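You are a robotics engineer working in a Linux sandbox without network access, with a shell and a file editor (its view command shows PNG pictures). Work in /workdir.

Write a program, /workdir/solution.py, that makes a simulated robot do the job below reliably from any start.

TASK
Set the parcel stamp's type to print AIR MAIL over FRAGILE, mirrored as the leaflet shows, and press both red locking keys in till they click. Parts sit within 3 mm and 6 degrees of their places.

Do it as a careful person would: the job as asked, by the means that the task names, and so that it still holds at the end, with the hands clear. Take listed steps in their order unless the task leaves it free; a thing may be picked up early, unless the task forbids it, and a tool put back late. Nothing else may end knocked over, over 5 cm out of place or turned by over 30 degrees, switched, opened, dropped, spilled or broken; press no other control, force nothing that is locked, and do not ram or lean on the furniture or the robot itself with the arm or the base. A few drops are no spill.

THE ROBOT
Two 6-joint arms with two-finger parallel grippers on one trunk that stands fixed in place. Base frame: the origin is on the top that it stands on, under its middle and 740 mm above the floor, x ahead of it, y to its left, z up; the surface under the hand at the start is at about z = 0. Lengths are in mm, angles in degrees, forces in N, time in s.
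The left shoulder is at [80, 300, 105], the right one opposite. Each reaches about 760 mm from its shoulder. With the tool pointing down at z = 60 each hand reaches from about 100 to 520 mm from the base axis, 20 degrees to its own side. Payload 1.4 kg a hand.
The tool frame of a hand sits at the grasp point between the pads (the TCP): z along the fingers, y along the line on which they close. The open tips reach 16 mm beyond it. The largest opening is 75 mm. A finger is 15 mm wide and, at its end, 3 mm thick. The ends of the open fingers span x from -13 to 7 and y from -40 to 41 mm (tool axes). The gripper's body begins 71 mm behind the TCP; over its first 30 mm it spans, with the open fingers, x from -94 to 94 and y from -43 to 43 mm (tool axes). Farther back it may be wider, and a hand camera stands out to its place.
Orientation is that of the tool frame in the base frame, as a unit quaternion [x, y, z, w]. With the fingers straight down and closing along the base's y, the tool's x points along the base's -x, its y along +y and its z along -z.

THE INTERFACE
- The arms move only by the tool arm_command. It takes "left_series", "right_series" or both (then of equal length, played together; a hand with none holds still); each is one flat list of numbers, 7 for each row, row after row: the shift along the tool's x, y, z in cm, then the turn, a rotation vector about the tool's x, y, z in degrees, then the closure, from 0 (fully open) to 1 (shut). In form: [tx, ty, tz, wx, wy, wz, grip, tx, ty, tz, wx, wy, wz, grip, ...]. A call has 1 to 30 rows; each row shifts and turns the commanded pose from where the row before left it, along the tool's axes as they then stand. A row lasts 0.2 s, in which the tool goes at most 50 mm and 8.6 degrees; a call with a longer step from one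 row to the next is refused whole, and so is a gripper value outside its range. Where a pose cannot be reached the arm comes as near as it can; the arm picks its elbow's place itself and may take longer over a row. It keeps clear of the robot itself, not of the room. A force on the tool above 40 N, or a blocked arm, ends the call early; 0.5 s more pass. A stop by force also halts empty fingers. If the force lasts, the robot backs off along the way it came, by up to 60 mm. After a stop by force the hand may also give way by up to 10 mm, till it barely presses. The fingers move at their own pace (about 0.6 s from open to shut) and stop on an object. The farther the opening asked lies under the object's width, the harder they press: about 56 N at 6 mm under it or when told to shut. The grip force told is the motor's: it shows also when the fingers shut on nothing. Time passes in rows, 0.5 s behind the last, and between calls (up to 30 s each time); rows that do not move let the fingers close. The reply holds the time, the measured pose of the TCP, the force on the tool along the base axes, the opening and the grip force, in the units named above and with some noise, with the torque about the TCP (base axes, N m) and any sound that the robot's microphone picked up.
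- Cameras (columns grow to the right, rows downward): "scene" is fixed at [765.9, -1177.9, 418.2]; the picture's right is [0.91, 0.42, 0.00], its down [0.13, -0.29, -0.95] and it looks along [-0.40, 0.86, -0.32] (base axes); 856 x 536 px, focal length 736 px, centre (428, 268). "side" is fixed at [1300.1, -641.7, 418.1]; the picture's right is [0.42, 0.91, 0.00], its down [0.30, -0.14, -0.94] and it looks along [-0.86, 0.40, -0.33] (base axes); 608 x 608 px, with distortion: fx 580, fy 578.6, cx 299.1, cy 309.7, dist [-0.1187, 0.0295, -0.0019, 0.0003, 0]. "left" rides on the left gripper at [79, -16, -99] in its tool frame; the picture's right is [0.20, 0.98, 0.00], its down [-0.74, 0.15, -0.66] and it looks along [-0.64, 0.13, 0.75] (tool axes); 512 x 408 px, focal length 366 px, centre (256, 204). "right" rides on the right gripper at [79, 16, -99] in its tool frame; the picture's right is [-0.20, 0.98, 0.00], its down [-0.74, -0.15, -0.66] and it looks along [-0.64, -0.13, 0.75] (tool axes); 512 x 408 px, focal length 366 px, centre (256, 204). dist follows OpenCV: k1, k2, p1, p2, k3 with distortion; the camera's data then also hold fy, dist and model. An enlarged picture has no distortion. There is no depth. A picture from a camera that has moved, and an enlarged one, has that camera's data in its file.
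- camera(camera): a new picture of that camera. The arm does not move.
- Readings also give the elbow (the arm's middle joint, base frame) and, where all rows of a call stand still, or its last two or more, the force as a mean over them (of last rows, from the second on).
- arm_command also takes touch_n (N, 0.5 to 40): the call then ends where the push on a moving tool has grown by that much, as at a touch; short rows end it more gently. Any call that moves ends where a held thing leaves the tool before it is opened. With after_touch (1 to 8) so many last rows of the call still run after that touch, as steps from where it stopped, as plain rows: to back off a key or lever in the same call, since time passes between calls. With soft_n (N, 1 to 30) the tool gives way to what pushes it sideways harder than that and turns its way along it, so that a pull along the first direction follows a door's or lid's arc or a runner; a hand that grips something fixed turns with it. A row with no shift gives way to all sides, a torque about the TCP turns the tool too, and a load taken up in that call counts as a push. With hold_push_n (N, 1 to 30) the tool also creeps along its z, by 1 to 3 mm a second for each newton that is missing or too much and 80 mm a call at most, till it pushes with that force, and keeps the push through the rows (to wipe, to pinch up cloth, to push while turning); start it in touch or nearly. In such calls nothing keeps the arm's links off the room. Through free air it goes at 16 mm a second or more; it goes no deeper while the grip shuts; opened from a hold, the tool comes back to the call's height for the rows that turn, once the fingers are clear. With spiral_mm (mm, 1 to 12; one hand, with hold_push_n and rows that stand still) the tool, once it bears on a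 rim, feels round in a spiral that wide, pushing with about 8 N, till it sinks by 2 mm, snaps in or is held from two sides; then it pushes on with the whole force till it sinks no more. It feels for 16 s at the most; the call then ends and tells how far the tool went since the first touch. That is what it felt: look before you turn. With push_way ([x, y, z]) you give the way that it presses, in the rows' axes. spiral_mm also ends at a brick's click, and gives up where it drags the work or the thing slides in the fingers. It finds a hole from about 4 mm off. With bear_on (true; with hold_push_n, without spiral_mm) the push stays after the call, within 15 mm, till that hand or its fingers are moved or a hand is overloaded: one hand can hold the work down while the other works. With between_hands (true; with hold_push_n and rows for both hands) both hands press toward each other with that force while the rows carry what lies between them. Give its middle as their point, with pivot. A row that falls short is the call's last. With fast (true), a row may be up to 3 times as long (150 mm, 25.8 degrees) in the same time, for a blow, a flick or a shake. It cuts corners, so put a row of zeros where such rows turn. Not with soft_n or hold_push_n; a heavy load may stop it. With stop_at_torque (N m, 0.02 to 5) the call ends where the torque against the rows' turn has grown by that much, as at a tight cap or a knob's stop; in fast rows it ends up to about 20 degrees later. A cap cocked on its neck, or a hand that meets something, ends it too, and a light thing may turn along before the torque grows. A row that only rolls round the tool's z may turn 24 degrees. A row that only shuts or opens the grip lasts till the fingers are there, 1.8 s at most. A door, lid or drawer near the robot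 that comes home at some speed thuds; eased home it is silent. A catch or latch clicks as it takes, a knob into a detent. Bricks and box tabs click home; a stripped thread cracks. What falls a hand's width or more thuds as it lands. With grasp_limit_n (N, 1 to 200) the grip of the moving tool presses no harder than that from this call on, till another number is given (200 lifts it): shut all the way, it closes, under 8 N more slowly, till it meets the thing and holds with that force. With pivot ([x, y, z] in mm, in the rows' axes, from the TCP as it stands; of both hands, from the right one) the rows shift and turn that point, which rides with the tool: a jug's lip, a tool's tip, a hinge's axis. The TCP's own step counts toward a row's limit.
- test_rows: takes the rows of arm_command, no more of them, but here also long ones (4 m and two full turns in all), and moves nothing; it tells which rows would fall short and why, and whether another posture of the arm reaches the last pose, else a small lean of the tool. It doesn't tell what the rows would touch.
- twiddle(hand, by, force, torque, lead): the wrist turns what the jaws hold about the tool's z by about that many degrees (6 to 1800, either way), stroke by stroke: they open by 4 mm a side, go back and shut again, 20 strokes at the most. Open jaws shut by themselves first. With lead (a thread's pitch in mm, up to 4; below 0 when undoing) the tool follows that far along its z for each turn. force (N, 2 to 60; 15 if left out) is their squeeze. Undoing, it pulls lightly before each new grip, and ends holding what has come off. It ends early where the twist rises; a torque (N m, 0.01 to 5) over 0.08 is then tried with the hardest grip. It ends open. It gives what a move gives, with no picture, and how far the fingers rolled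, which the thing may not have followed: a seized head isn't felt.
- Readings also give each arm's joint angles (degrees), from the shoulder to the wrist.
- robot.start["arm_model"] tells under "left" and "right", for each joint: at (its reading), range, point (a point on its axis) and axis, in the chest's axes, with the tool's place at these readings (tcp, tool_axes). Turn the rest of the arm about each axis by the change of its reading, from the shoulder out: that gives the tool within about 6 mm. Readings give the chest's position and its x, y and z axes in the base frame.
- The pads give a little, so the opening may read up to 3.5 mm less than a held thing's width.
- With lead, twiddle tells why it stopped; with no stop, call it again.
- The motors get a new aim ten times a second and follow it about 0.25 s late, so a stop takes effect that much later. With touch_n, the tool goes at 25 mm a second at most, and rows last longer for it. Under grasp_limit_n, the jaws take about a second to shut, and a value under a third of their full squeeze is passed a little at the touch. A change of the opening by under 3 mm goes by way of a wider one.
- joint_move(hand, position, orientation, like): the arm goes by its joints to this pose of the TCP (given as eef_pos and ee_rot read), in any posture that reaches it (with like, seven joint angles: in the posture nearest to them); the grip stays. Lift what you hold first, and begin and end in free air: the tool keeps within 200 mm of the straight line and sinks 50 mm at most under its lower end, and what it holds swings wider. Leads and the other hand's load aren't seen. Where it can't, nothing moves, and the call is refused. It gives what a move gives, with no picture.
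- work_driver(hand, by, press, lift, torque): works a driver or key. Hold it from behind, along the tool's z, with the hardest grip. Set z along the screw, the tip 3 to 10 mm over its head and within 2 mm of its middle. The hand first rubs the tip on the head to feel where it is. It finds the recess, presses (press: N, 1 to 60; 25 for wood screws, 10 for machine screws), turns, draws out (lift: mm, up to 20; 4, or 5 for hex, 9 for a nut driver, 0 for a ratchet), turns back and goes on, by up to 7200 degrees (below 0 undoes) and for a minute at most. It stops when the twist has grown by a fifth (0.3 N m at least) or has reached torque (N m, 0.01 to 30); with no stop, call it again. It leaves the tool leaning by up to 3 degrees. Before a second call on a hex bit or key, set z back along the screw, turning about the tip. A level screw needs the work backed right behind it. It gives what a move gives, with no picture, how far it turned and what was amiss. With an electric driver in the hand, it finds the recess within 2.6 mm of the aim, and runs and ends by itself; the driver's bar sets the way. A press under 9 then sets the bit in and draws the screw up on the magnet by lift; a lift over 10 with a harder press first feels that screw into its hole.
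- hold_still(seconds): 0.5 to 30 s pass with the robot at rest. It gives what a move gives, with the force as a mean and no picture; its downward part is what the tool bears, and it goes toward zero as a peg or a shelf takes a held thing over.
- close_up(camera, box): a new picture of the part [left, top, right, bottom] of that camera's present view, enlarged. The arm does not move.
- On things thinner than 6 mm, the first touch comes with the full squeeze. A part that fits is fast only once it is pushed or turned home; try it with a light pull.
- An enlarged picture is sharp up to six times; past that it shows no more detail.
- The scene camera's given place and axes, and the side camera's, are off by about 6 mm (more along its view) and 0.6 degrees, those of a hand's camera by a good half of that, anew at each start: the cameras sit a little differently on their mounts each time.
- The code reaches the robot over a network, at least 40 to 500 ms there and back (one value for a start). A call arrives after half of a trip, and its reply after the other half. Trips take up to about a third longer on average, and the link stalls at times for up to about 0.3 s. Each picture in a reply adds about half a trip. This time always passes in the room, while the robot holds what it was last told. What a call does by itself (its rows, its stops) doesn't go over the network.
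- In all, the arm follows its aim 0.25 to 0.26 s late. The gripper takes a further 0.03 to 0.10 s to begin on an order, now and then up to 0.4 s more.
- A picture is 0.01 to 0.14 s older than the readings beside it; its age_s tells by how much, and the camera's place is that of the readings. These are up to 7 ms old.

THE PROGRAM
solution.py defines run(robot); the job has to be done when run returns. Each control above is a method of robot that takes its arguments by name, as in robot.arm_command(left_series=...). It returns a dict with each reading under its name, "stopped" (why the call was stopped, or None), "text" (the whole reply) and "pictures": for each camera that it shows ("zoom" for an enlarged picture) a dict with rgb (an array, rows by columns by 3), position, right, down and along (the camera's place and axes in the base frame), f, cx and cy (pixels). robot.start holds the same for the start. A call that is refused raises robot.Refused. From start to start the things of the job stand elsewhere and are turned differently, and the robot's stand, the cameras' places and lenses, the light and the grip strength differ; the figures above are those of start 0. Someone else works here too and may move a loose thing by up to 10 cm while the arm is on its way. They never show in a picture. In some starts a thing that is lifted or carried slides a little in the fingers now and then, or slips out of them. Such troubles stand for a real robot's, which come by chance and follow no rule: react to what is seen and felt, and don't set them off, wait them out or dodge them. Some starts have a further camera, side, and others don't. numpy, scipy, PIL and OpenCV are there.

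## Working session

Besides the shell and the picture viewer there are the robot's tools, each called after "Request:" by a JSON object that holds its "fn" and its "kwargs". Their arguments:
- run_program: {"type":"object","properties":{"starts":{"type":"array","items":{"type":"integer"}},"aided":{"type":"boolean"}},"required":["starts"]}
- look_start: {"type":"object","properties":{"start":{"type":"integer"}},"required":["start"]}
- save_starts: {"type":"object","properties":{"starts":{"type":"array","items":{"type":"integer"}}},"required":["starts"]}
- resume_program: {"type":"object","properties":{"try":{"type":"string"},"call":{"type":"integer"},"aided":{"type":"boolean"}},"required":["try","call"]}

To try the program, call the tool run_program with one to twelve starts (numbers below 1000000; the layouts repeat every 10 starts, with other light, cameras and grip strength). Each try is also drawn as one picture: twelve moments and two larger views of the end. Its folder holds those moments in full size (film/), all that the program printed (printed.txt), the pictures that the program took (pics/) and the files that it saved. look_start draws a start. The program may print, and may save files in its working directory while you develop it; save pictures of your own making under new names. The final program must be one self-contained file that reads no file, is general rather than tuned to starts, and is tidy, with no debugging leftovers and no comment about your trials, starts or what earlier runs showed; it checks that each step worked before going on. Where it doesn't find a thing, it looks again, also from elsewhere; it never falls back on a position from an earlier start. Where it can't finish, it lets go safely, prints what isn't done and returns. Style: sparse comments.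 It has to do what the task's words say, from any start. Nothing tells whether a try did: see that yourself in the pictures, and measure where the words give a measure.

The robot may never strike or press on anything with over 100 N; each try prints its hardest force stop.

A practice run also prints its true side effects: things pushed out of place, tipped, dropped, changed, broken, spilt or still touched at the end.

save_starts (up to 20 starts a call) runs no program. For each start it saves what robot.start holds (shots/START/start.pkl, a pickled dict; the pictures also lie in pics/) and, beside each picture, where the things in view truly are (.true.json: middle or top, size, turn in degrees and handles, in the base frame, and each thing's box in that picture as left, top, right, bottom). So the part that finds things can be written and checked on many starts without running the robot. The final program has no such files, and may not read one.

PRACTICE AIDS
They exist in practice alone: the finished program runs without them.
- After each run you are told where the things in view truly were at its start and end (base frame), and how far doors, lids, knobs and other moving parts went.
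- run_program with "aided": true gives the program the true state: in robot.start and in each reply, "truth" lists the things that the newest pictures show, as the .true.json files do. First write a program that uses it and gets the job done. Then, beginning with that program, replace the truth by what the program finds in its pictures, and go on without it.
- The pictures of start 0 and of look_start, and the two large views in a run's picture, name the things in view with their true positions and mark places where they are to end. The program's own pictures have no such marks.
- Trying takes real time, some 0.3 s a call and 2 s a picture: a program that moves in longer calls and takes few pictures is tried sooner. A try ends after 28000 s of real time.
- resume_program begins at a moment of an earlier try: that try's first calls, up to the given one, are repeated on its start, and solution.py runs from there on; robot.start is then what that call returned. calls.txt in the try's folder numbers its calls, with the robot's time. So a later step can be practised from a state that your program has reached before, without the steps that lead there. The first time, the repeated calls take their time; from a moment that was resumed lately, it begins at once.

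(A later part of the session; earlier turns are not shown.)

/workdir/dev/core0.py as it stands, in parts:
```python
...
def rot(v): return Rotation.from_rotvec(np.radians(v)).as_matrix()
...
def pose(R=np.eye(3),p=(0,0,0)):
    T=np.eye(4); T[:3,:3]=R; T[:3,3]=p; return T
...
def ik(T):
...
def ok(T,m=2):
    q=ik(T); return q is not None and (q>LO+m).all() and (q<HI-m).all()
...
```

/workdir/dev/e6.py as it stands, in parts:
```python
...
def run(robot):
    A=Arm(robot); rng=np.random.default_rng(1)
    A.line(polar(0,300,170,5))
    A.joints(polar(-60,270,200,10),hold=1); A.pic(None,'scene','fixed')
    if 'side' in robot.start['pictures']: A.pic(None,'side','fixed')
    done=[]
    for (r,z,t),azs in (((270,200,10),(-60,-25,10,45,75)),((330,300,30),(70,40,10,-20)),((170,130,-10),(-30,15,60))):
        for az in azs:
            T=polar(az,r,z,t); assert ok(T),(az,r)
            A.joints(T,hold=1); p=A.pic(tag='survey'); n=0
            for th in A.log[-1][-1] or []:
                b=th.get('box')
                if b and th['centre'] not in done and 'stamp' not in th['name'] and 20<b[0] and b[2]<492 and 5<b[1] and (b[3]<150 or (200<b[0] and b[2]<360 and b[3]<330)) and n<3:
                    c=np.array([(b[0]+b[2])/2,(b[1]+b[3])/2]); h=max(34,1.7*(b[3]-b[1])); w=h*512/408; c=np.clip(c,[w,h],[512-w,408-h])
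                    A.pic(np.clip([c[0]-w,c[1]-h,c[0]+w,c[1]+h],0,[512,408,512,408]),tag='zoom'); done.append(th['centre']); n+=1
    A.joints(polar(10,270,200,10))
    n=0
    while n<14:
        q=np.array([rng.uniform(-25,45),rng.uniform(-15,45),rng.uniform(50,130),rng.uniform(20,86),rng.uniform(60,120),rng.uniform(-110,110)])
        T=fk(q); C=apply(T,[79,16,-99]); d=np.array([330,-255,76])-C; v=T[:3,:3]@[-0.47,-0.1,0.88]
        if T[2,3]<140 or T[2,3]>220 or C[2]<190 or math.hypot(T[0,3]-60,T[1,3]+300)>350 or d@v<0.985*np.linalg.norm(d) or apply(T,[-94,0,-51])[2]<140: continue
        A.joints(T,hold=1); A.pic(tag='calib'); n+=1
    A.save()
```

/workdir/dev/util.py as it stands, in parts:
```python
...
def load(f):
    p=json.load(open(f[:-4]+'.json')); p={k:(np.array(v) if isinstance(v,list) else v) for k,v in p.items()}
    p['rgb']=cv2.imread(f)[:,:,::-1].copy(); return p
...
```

Request:
{"fn": "run_program", "kwargs": {"starts": [10,11,12,13,14,15,16,17,18,19], "aided": true}}

```text
start 10: the program crashed; ended at 15 s after 14 calls; force stops 0; side effects: none; picture: runs/010_start10/film.png
truly, at the start (base frame, mm): letter a type block middle [100.0, -38.0, 12.0], turned -82.0 degrees; letter a type block middle [325.0, 181.0, 12.0], turned 74.0 degrees; letter a type block middle [253.0, -107.0, 21.0], turned -69.0 degrees; letter i type block middle [236.0, -297.0, 12.0], turned 5.0 degrees; letter i type block middle [384.0, -64.0, 12.0], turned 125.0 degrees; letter i type block middle [363.0, -385.0, 12.0], turned 8.0 degrees; letter r type block middle [736.0, -264.0, 12.0], turned -28.0 degrees; letter r type block middle [354.0, -463.0, 12.0], turned 149.0 degrees; blank type block middle [416.0, -588.0, 11.0], turned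 -126.0 degrees; letter m type block middle [330.0, -331.0, 12.0], turned 155.0 degrees; letter l type block middle [457.0, -196.0, 12.0], turned -30.0 degrees; letter l type block middle [612.0, -231.0, 12.0], turned -49.0 degrees; letter f type block middle [64.0, -161.0, 12.0], turned -7.0 degrees; letter g type block middle [65.0, -82.0, 12.0], turned -13.0 degrees; letter e type block middle [142.0, 84.0, 12.0], turned -81.0 degrees; locking key middle [508.0, -342.0, 10.0], turned -2.0 degrees
truly, at the end (base frame, mm): letter a type block middle [100.0, -38.0, 12.0], turned -82.0 degrees; letter a type block middle [325.0, 181.0, 12.0], turned 74.0 degrees; letter a type block middle [253.0, -107.0, 21.0], turned -69.0 degrees; letter i type block middle [236.0, -297.0, 12.0], turned 5.0 degrees; letter i type block middle [384.0, -64.0, 12.0], turned 125.0 degrees; letter i type block middle [363.0, -385.0, 12.0], turned 8.0 degrees; letter r type block middle [736.0, -264.0, 12.0], turned -28.0 degrees; letter r type block middle [354.0, -463.0, 12.0], turned 149.0 degrees; blank type block middle [416.0, -588.0, 11.0], turned -126.0 degrees; letter m type block middle [330.0, -331.0, 12.0], turned 155.0 degrees; letter l type block middle [457.0, -196.0, 12.0], turned -30.0 degrees; letter l type block middle [612.0, -231.0, 12.0], turned -49.0 degrees; letter f type block middle [64.0, -161.0, 12.0], turned -7.0 degrees; letter g type block middle [65.0, -82.0, 12.0], turned -13.0 degrees; letter e type block middle [142.0, 84.0, 12.0], turned -81.0 degrees; locking key middle [508.0, -342.0, 10.0], turned -2.0 degrees
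Traceback (most recent call last):
  File "solution.py", line 89, in run
    T=polar(az,r,z,t); assert ok(T),(az,r)
                              ~~^^^
AssertionError: (70, 330)

start 11: the program crashed; ended at 12 s after 14 calls; force stops 0; side effects: none; picture: runs/010_start11/film.png
truly, at the start (base frame, mm): letter a type block middle [233.0, 146.0, 12.0], turned -30.0 degrees; letter a type block middle [373.0, -110.0, 12.0], turned 35.0 degrees; letter a type block middle [190.0, -348.0, 12.0], turned 138.0 degrees; letter i type block middle [307.0, -130.0, 12.0], turned 113.0 degrees; letter i type block middle [66.0, -88.0, 12.0], turned -75.0 degrees; letter i type block middle [275.0, -288.0, 12.0], turned -112.0 degrees; letter r type block middle [384.0, -473.0, 12.0], turned -6.0 degrees; letter r type block middle [470.0, -241.0, 12.0], turned -114.0 degrees; blank type block middle [423.0, -437.0, 11.0], turned -64.0 degrees; letter m type block middle [557.0, -299.0, 12.0], turned 178.0 degrees; letter l type block middle [719.0, -268.0, 12.0], turned -13.0 degrees; letter l type block middle [574.0, -237.0, 12.0], turned 107.0 degrees; letter f type block middle [497.0, -131.0, 12.0], turned -9.0 degrees; letter g type block middle [423.0, -157.0, 12.0], turned -164.0 degrees; letter e type block middle [393.0, -64.0, 12.0], turned -85.0 degrees; locking key middle [497.0, -370.0, 10.0], turned -104.0 degrees
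truly, at the end (base frame, mm): letter a type block middle [233.0, 146.0, 12.0], turned -30.0 degrees; letter a type block middle [373.0, -110.0, 12.0], turned 35.0 degrees; letter a type block middle [190.0, -348.0, 12.0], turned 138.0 degrees; letter i type block middle [307.0, -130.0, 12.0], turned 113.0 degrees; letter i type block middle [66.0, -88.0, 12.0], turned -75.0 degrees; letter i type block middle [275.0, -288.0, 12.0], turned -112.0 degrees; letter r type block middle [384.0, -473.0, 12.0], turned -6.0 degrees; letter r type block middle [470.0, -241.0, 12.0], turned -114.0 degrees; blank type block middle [423.0, -437.0, 11.0], turned -64.0 degrees; letter m type block middle [557.0, -299.0, 12.0], turned 178.0 degrees; letter l type block middle [719.0, -268.0, 12.0], turned -13.0 degrees; letter l type block middle [574.0, -237.0, 12.0], turned 107.0 degrees; letter f type block middle [497.0, -131.0, 12.0], turned -9.0 degrees; letter g type block middle [423.0, -157.0, 12.0], turned -164.0 degrees; letter e type block middle [393.0, -64.0, 12.0], turned -85.0 degrees; locking key middle [497.0, -370.0, 10.0], turned -104.0 degrees
Traceback (most recent call last):
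  File "solution.py", line 89, in run
    T=polar(az,r,z,t); assert ok(T),(az,r)
                              ~~^^^
AssertionError: (70, 330)

start 12: the program crashed; ended at 14 s after 14 calls; force stops 0; side effects: none; picture: runs/010_start12/film.png
truly, at the start (base frame, mm): letter a type block middle [349.0, 30.0, 12.0], turned 157.0 degrees; letter a type block middle [334.0, -106.0, 12.0], turned 34.0 degrees; letter a type block middle [137.0, -168.0, 12.0], turned -65.0 degrees; letter i type block middle [267.0, -306.0, 12.0], turned -128.0 degrees; letter i type block middle [278.0, -172.0, 12.0], turned 158.0 degrees; letter i type block middle [364.0, -364.0, 12.0], turned 33.0 degrees; letter r type block middle [763.0, -520.0, 12.0], turned 51.0 degrees; letter r type block middle [428.0, -580.0, 12.0], turned -161.0 degrees; blank type block middle [369.0, -578.0, 11.0], turned -72.0 degrees; letter m type block middle [589.0, -278.0, 12.0], turned -148.0 degrees; letter l type block middle [312.0, -397.0, 12.0], turned 35.0 degrees; letter l type block middle [545.0, -291.0, 12.0], turned -41.0 degrees; letter f type block middle [463.0, -92.0, 12.0], turned -50.0 degrees; letter g type block middle [473.0, -187.0, 12.0], turned -91.0 degrees; letter e type block middle [128.0, 12.0, 12.0], turned -47.0 degrees; locking key middle [494.0, -360.0, 10.0], turned -108.0 degrees
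truly, at the end (base frame, mm): letter a type block middle [349.0, 30.0, 12.0], turned 157.0 degrees; letter a type block middle [334.0, -106.0, 12.0], turned 34.0 degrees; letter a type block middle [137.0, -168.0, 12.0], turned -65.0 degrees; letter i type block middle [267.0, -306.0, 12.0], turned -128.0 degrees; letter i type block middle [278.0, -172.0, 12.0], turned 158.0 degrees; letter i type block middle [364.0, -364.0, 12.0], turned 33.0 degrees; letter r type block middle [763.0, -520.0, 12.0], turned 51.0 degrees; letter r type block middle [428.0, -580.0, 12.0], turned -161.0 degrees; blank type block middle [369.0, -578.0, 11.0], turned -72.0 degrees; letter m type block middle [589.0, -278.0, 12.0], turned -148.0 degrees; letter l type block middle [312.0, -397.0, 12.0], turned 35.0 degrees; letter l type block middle [545.0, -291.0, 12.0], turned -41.0 degrees; letter f type block middle [463.0, -92.0, 12.0], turned -50.0 degrees; letter g type block middle [473.0, -187.0, 12.0], turned -91.0 degrees; letter e type block middle [128.0, 12.0, 12.0], turned -47.0 degrees; locking key middle [494.0, -360.0, 10.0], turned -108.0 degrees
Traceback (most recent call last):
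  File "solution.py", line 89, in run
    T=polar(az,r,z,t); assert ok(T),(az,r)
                              ~~^^^
AssertionError: (70, 330)

start 13: the program crashed; ended at 14 s after 14 calls; force stops 0; side effects: none; picture: runs/010_start13/film.png
truly, at the start (base frame, mm): letter a type block middle [284.0, -174.0, 12.0], turned -60.0 degrees; letter a type block middle [352.0, -179.0, 12.0], turned -128.0 degrees; letter i type block middle [165.0, -451.0, 12.0], turned 31.0 degrees; letter i type block middle [220.0, 13.0, 12.0], turned -70.0 degrees; letter i type block middle [130.0, 58.0, 12.0], turned -124.0 degrees; letter r type block middle [662.0, -556.0, 12.0], turned 134.0 degrees; letter r type block middle [339.0, -627.0, 12.0], turned -105.0 degrees; blank type block middle [213.0, -396.0, 11.0], turned -75.0 degrees; letter m type block middle [349.0, -473.0, 12.0], turned 29.0 degrees; letter l type block middle [483.0, -290.0, 12.0], turned 83.0 degrees; letter l type block middle [387.0, -244.0, 12.0], turned 130.0 degrees; letter f type block middle [290.0, 3.0, 12.0], turned -21.0 degrees; letter g type block middle [254.0, -39.0, 12.0], turned -142.0 degrees; letter e type block middle [321.0, -108.0, 12.0], turned 76.0 degrees; locking key middle [395.0, -575.0, 10.0], turned -69.0 degrees; locking key middle [429.0, -435.0, 10.0], turned -171.0 degrees
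truly, at the end (base frame, mm): letter a type block middle [284.0, -174.0, 12.0], turned -60.0 degrees; letter a type block middle [352.0, -179.0, 12.0], turned -128.0 degrees; letter i type block middle [165.0, -451.0, 12.0], turned 31.0 degrees; letter i type block middle [220.0, 13.0, 12.0], turned -70.0 degrees; letter i type block middle [130.0, 58.0, 12.0], turned -124.0 degrees; letter r type block middle [662.0, -556.0, 12.0], turned 134.0 degrees; letter r type block middle [339.0, -627.0, 12.0], turned -105.0 degrees; blank type block middle [213.0, -396.0, 11.0], turned -75.0 degrees; letter m type block middle [349.0, -473.0, 12.0], turned 29.0 degrees; letter l type block middle [483.0, -290.0, 12.0], turned 83.0 degrees; letter l type block middle [387.0, -244.0, 12.0], turned 130.0 degrees; letter f type block middle [290.0, 3.0, 12.0], turned -21.0 degrees; letter g type block middle [254.0, -39.0, 12.0], turned -142.0 degrees; letter e type block middle [321.0, -108.0, 12.0], turned 76.0 degrees; locking key middle [395.0, -575.0, 10.0], turned -69.0 degrees; locking key middle [429.0, -435.0, 10.0], turned -171.0 degrees
Traceback (most recent call last):
  File "solution.py", line 89, in run
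    T=polar(az,r,z,t); assert ok(T),(az,r)
                              ~~^^^
AssertionError: (70, 330)

start 14: the program crashed; ended at 16 s after 14 calls; force stops 0; side effects: none; picture: runs/010_start14/film.png
truly, at the start (base frame, mm): letter a type block middle [498.0, -216.0, 12.0], turned -64.0 degrees; letter a type block middle [438.0, -171.0, 12.0], turned 53.0 degrees; letter a type block middle [553.0, -229.0, 12.0], turned 66.0 degrees; letter i type block middle [260.0, -195.0, 12.0], turned 177.0 degrees; letter i type block middle [179.0, -217.0, 12.0], turned -110.0 degrees; letter i type block middle [110.0, -216.0, 12.0], turned -132.0 degrees; letter r type block middle [534.0, -371.0, 12.0], turned 110.0 degrees; letter r type block middle [329.0, -327.0, 12.0], turned -49.0 degrees; blank type block middle [784.0, -253.0, 11.0], turned -161.0 degrees; letter m type block middle [461.0, -495.0, 12.0], turned -28.0 degrees; letter l type block middle [314.0, -131.0, 12.0], turned 163.0 degrees; letter l type block middle [547.0, -290.0, 12.0], turned -179.0 degrees; letter f type block middle [139.0, 69.0, 12.0], turned -7.0 degrees; letter g type block middle [498.0, -90.0, 12.0], turned 147.0 degrees; letter e type block middle [210.0, -297.0, 12.0], turned 179.0 degrees; locking key middle [756.0, -370.0, 10.0], turned 81.0 degrees
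truly, at the end (base frame, mm): letter a type block middle [498.0, -216.0, 12.0], turned -64.0 degrees; letter a type block middle [438.0, -171.0, 12.0], turned 53.0 degrees; letter a type block middle [553.0, -229.0, 12.0], turned 66.0 degrees; letter i type block middle [260.0, -195.0, 12.0], turned 177.0 degrees; letter i type block middle [179.0, -217.0, 12.0], turned -110.0 degrees; letter i type block middle [110.0, -216.0, 12.0], turned -132.0 degrees; letter r type block middle [534.0, -371.0, 12.0], turned 110.0 degrees; letter r type block middle [329.0, -327.0, 12.0], turned -49.0 degrees; blank type block middle [784.0, -253.0, 11.0], turned -161.0 degrees; letter m type block middle [461.0, -495.0, 12.0], turned -28.0 degrees; letter l type block middle [314.0, -131.0, 12.0], turned 163.0 degrees; letter l type block middle [547.0, -290.0, 12.0], turned -179.0 degrees; letter f type block middle [139.0, 69.0, 12.0], turned -7.0 degrees; letter g type block middle [498.0, -90.0, 12.0], turned 147.0 degrees; letter e type block middle [210.0, -297.0, 12.0], turned 179.0 degrees; locking key middle [756.0, -370.0, 10.0], turned 81.0 degrees
Traceback (most recent call last):
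  File "solution.py", line 89, in run
    T=polar(az,r,z,t); assert ok(T),(az,r)
                              ~~^^^
AssertionError: (70, 330)

start 15: the program crashed; ended at 16 s after 14 calls; force stops 0; side effects: none; picture: runs/010_start15/film.png
truly, at the start (base frame, mm): letter a type block middle [346.0, -35.0, 12.0], turned 9.0 degrees; letter a type block middle [461.0, -182.0, 12.0], turned 28.0 degrees; letter a type block middle [254.0, -335.0, 12.0], turned -66.0 degrees; letter i type block middle [359.0, 42.0, 12.0], turned -74.0 degrees; letter i type block middle [272.0, 27.0, 12.0], turned -41.0 degrees; letter i type block middle [255.0, -253.0, 12.0], turned -10.0 degrees; letter r type block middle [497.0, -236.0, 12.0], turned 163.0 degrees; letter r type block middle [400.0, -464.0, 12.0], turned -103.0 degrees; blank type block middle [747.0, -307.0, 11.0], turned -46.0 degrees; letter m type block middle [505.0, -464.0, 8.0], turned -137.0 degrees; letter l type block middle [651.0, -584.0, 8.0], turned 102.0 degrees; letter l type block middle [611.0, -241.0, 12.0], turned 113.0 degrees; letter f type block middle [204.0, 94.0, 12.0], turned -129.0 degrees; letter g type block middle [224.0, -156.0, 10.0], turned -127.0 degrees; letter e type block middle [369.0, -81.0, 12.0], turned -82.0 degrees; locking key middle [535.0, -539.0, 10.0], turned -15.0 degrees
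truly, at the end (base frame, mm): letter a type block middle [346.0, -35.0, 12.0], turned 9.0 degrees; letter a type block middle [461.0, -182.0, 12.0], turned 28.0 degrees; letter a type block middle [254.0, -335.0, 12.0], turned -66.0 degrees; letter i type block middle [359.0, 42.0, 12.0], turned -74.0 degrees; letter i type block middle [272.0, 27.0, 12.0], turned -41.0 degrees; letter i type block middle [255.0, -253.0, 12.0], turned -10.0 degrees; letter r type block middle [497.0, -236.0, 12.0], turned 163.0 degrees; letter r type block middle [400.0, -464.0, 12.0], turned -103.0 degrees; blank type block middle [747.0, -307.0, 11.0], turned -46.0 degrees; letter m type block middle [505.0, -464.0, 8.0], turned -137.0 degrees; letter l type block middle [651.0, -584.0, 8.0], turned 102.0 degrees; letter l type block middle [611.0, -241.0, 12.0], turned 113.0 degrees; letter f type block middle [204.0, 94.0, 12.0], turned -129.0 degrees; letter g type block middle [224.0, -156.0, 10.0], turned -127.0 degrees; letter e type block middle [369.0, -81.0, 12.0], turned -82.0 degrees; locking key middle [535.0, -539.0, 10.0], turned -15.0 degrees
Traceback (most recent call last):
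  File "solution.py", line 89, in run
    T=polar(az,r,z,t); assert ok(T),(az,r)
                              ~~^^^
AssertionError: (70, 330)

start 16: the program crashed; ended at 16 s after 14 calls; force stops 0; side effects: none; picture: runs/010_start16/film.png
truly, at the start (base frame, mm): letter a type block middle [474.0, -158.0, 12.0], turned 106.0 degrees; letter a type block middle [92.0, 90.0, 12.0], turned -106.0 degrees; letter a type block middle [129.0, -201.0, 12.0], turned -35.0 degrees; letter i type block middle [265.0, 62.0, 12.0], turned 43.0 degrees; letter i type block middle [263.0, -338.0, 12.0], turned -5.0 degrees; letter i type block middle [164.0, 29.0, 8.0], turned -58.0 degrees; letter r type block middle [543.0, -606.0, 12.0], turned 90.0 degrees; letter r type block middle [578.0, -371.0, 21.0], turned -3.0 degrees; blank type block middle [491.0, -553.0, 11.0], turned 119.0 degrees; letter m type block middle [580.0, -298.0, 12.0], turned -143.0 degrees; letter l type block middle [322.0, -356.0, 12.0], turned -7.0 degrees; letter l type block middle [696.0, -244.0, 12.0], turned -10.0 degrees; letter f type block middle [407.0, -128.0, 12.0], turned -135.0 degrees; letter g type block middle [360.0, -121.0, 12.0], turned 56.0 degrees; letter e type block middle [263.0, -263.0, 12.0], turned -154.0 degrees; locking key middle [363.0, -434.0, 10.0], turned -155.0 degrees
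truly, at the end (base frame, mm): letter a type block middle [474.0, -158.0, 12.0], turned 106.0 degrees; letter a type block middle [92.0, 90.0, 12.0], turned -106.0 degrees; letter a type block middle [129.0, -201.0, 12.0], turned -35.0 degrees; letter i type block middle [265.0, 62.0, 12.0], turned 43.0 degrees; letter i type block middle [263.0, -338.0, 12.0], turned -5.0 degrees; letter i type block middle [164.0, 29.0, 8.0], turned -58.0 degrees; letter r type block middle [543.0, -606.0, 12.0], turned 90.0 degrees; letter r type block middle [578.0, -371.0, 21.0], turned -3.0 degrees; blank type block middle [491.0, -553.0, 11.0], turned 119.0 degrees; letter m type block middle [580.0, -298.0, 12.0], turned -143.0 degrees; letter l type block middle [322.0, -356.0, 12.0], turned -7.0 degrees; letter l type block middle [696.0, -244.0, 12.0], turned -10.0 degrees; letter f type block middle [407.0, -128.0, 12.0], turned -135.0 degrees; letter g type block middle [360.0, -121.0, 12.0], turned 56.0 degrees; letter e type block middle [263.0, -263.0, 12.0], turned -154.0 degrees; locking key middle [363.0, -434.0, 10.0], turned -155.0 degrees
Traceback (most recent call last):
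  File "solution.py", line 89, in run
    T=polar(az,r,z,t); assert ok(T),(az,r)
                              ~~^^^
AssertionError: (70, 330)

start 17: the program crashed; ended at 13 s after 14 calls; force stops 0; side effects: none; picture: runs/010_start17/film.png
truly, at the start (base frame, mm): letter a type block middle [295.0, -121.0, 12.0], turned -149.0 degrees; letter a type block middle [261.0, -380.0, 12.0], turned -102.0 degrees; letter a type block middle [221.0, -310.0, 12.0], turned -49.0 degrees; letter i type block middle [123.0, 94.0, 12.0], turned -42.0 degrees; letter i type block middle [393.0, -105.0, 12.0], turned -28.0 degrees; letter i type block middle [44.0, -140.0, 12.0], turned 131.0 degrees; letter r type block middle [450.0, -316.0, 12.0], turned 12.0 degrees; letter r type block middle [533.0, -254.0, 12.0], turned -10.0 degrees; blank type block middle [618.0, -291.0, 11.0], turned -83.0 degrees; letter m type block middle [466.0, -132.0, 12.0], turned 143.0 degrees; letter l type block middle [358.0, -389.0, 12.0], turned 64.0 degrees; letter l type block middle [404.0, -186.0, 12.0], turned 89.0 degrees; letter f type block middle [366.0, -145.0, 12.0], turned -50.0 degrees; letter g type block middle [79.0, 62.0, 12.0], turned 134.0 degrees; letter e type block middle [47.0, -114.0, 10.0], turned -26.0 degrees; locking key middle [622.0, -608.0, 10.0], turned 3.0 degrees
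truly, at the end (base frame, mm): letter a type block middle [295.0, -121.0, 12.0], turned -149.0 degrees; letter a type block middle [261.0, -380.0, 12.0], turned -102.0 degrees; letter a type block middle [221.0, -310.0, 12.0], turned -49.0 degrees; letter i type block middle [123.0, 94.0, 12.0], turned -42.0 degrees; letter i type block middle [393.0, -105.0, 12.0], turned -28.0 degrees; letter i type block middle [44.0, -140.0, 12.0], turned 131.0 degrees; letter r type block middle [450.0, -316.0, 12.0], turned 12.0 degrees; letter r type block middle [533.0, -254.0, 12.0], turned -10.0 degrees; blank type block middle [618.0, -291.0, 11.0], turned -83.0 degrees; letter m type block middle [466.0, -132.0, 12.0], turned 143.0 degrees; letter l type block middle [358.0, -389.0, 12.0], turned 64.0 degrees; letter l type block middle [404.0, -186.0, 12.0], turned 89.0 degrees; letter f type block middle [366.0, -145.0, 12.0], turned -50.0 degrees; letter g type block middle [79.0, 62.0, 12.0], turned 134.0 degrees; letter e type block middle [47.0, -114.0, 10.0], turned -26.0 degrees; locking key middle [622.0, -608.0, 10.0], turned 3.0 degrees
Traceback (most recent call last):
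  File "solution.py", line 89, in run
    T=polar(az,r,z,t); assert ok(T),(az,r)
                              ~~^^^
AssertionError: (70, 330)

start 18: the program crashed; ended at 15 s after 14 calls; force stops 0; side effects: none; picture: runs/010_start18/film.png
truly, at the start (base frame, mm): letter a type block middle [415.0, -71.0, 12.0], turned -22.0 degrees; letter a type block middle [153.0, -152.0, 12.0], turned -106.0 degrees; letter a type block middle [318.0, -151.0, 12.0], turned -139.0 degrees; letter i type block middle [368.0, -201.0, 12.0], turned -166.0 degrees; letter i type block middle [497.0, 5.0, 12.0], turned -29.0 degrees; letter i type block middle [207.0, -164.0, 12.0], turned -138.0 degrees; letter r type block middle [320.0, -463.0, 12.0], turned -59.0 degrees; letter r type block middle [364.0, -406.0, 12.0], turned 76.0 degrees; blank type block middle [315.0, -198.0, 11.0], turned -89.0 degrees; letter m type block middle [369.0, -246.0, 12.0], turned -160.0 degrees; letter l type block middle [398.0, -368.0, 12.0], turned -172.0 degrees; letter l type block middle [202.0, -445.0, 12.0], turned -120.0 degrees; letter f type block middle [126.0, 95.0, 10.0], turned -102.0 degrees; letter g type block middle [467.0, -35.0, 12.0], turned 124.0 degrees; letter e type block middle [422.0, -16.0, 12.0], turned 137.0 degrees; locking key middle [87.0, -647.0, 10.0], turned -35.0 degrees
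truly, at the end (base frame, mm): letter a type block middle [415.0, -71.0, 12.0], turned -22.0 degrees; letter a type block middle [318.0, -151.0, 12.0], turned -139.0 degrees; letter i type block middle [368.0, -201.0, 12.0], turned -166.0 degrees; letter i type block middle [497.0, 5.0, 12.0], turned -29.0 degrees; letter i type block middle [207.0, -164.0, 12.0], turned -138.0 degrees; letter r type block middle [320.0, -463.0, 12.0], turned -59.0 degrees; letter r type block middle [364.0, -406.0, 12.0], turned 76.0 degrees; blank type block middle [315.0, -198.0, 11.0], turned -89.0 degrees; letter m type block middle [369.0, -246.0, 12.0], turned -160.0 degrees; letter l type block middle [398.0, -368.0, 12.0], turned -172.0 degrees; letter l type block middle [202.0, -445.0, 12.0], turned -120.0 degrees; letter f type block middle [126.0, 95.0, 10.0], turned -102.0 degrees; letter g type block middle [467.0, -35.0, 12.0], turned 124.0 degrees; letter e type block middle [422.0, -16.0, 12.0], turned 137.0 degrees; locking key middle [87.0, -647.0, 10.0], turned -35.0 degrees; locking key middle [246.0, -438.0, 10.0], turned -31.0 degrees
Traceback (most recent call last):
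  File "solution.py", line 89, in run
    T=polar(az,r,z,t); assert ok(T),(az,r)
                              ~~^^^
AssertionError: (70, 330)

start 19: the program crashed; ended at 12 s after 14 calls; force stops 0; side effects: none; picture: runs/010_start19/film.png
truly, at the start (base frame, mm): letter a type block middle [130.0, -19.0, 12.0], turned 118.0 degrees; letter a type block middle [145.0, -104.0, 12.0], turned -80.0 degrees; letter a type block middle [125.0, 140.0, 12.0], turned -94.0 degrees; letter i type block middle [259.0, -32.0, 12.0], turned -105.0 degrees; letter i type block middle [139.0, -186.0, 12.0], turned -10.0 degrees; letter i type block middle [346.0, -262.0, 12.0], turned 112.0 degrees; letter r type block middle [417.0, -172.0, 12.0], turned 118.0 degrees; letter r type block middle [409.0, -438.0, 12.0], turned -162.0 degrees; blank type block middle [272.0, -376.0, 11.0], turned -107.0 degrees; letter m type block middle [425.0, -276.0, 12.0], turned 177.0 degrees; letter l type block middle [377.0, -388.0, 12.0], turned 99.0 degrees; letter l type block middle [345.0, -302.0, 12.0], turned 123.0 degrees; letter f type block middle [255.0, 226.0, 12.0], turned 100.0 degrees; letter g type block middle [400.0, -214.0, 12.0], turned 54.0 degrees; letter e type block middle [333.0, -155.0, 12.0], turned -2.0 degrees; locking key middle [274.0, -552.0, 19.0], turned -27.0 degrees
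truly, at the end (base frame, mm): letter a type block middle [130.0, -19.0, 12.0], turned 118.0 degrees; letter a type block middle [145.0, -104.0, 12.0], turned -80.0 degrees; letter a type block middle [125.0, 140.0, 12.0], turned -94.0 degrees; letter i type block middle [259.0, -32.0, 12.0], turned -105.0 degrees; letter i type block middle [139.0, -186.0, 12.0], turned -10.0 degrees; letter i type block middle [346.0, -262.0, 12.0], turned 112.0 degrees; letter r type block middle [417.0, -172.0, 12.0], turned 118.0 degrees; letter r type block middle [409.0, -438.0, 12.0], turned -162.0 degrees; blank type block middle [272.0, -376.0, 11.0], turned -107.0 degrees; letter m type block middle [425.0, -276.0, 12.0], turned 177.0 degrees; letter l type block middle [377.0, -388.0, 12.0], turned 99.0 degrees; letter l type block middle [345.0, -302.0, 12.0], turned 123.0 degrees; letter f type block middle [255.0, 226.0, 12.0], turned 100.0 degrees; letter g type block middle [400.0, -214.0, 12.0], turned 54.0 degrees; letter e type block middle [333.0, -155.0, 12.0], turned -2.0 degrees; locking key middle [274.0, -552.0, 19.0], turned -27.0 degrees
Traceback (most recent call last):
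  File "solution.py", line 89, in run
    T=polar(az,r,z,t); assert ok(T),(az,r)
                              ~~^^^
AssertionError: (70, 330)
```

```bash
cd /workdir/dev; cat > mock.py <<'EOF'
import pickle,sys,runpy,numpy as np,copy,os
from scipy.spatial.transform import Rotation as R_
import core0
class Mock:
    class Refused(Exception): pass
    def __init__(s,n=0):
        s.start=pickle.load(open(f'/workdir/shots/{n}/start.pkl','rb')); s.start['truth']=[]
        s.T=core0.pose(R_.from_quat(s.start['right_ee_rot']).as_matrix(),s.start['right_eef_pos']); s.n=0
    def arm_command(s,right_series=None,left_series=None,**k):
        rows=np.array(right_series or left_series).reshape(-1,7); assert len(rows)<=30
        r=dict(s.start); s.n+=1
        if right_series:
          for w in rows:
            assert np.linalg.norm(w[:3])<=5 and (np.linalg.norm(w[3:6])<=8.6 or not w[:5].any()) and 0<=w[6]<=1,w
            s.T=s.T@core0.pose(core0.rot(w[3:6]),w[:3]*10)
            if not core0.ok(s.T,0): print('unreachable',s.T[:3,3].round(),core0.ik(s.T))
          r['right_opening']=75*(1-w[6])
        r['right_eef_pos']=list(s.T[:3,3]); r['right_ee_rot']=list(R_.from_matrix(s.T[:3,:3]).as_quat()); return r
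    def camera(s,camera): return {'pictures':{camera:s.start['pictures'][camera]}}
    def close_up(s,camera,box):
        H,W=s.start['pictures'][camera]['rgb'].shape[:2]; assert 0<=box[0]<box[2]<=W and 0<=box[1]<box[3]<=H,box
        return {'pictures':{'zoom':s.start['pictures'][camera]}}
if __name__=='__main__':
    os.chdir('/tmp'); m=Mock(); runpy.run_path('/workdir/solution.py')['run'](m); print('mock ok',m.n)
EOF
sed -i 's/((330,300,30),/((330,280,32),/' e6.py; cat core0.py e6.py > ../solution.py; python3 mock.py
```

```text
mock ok 29
```

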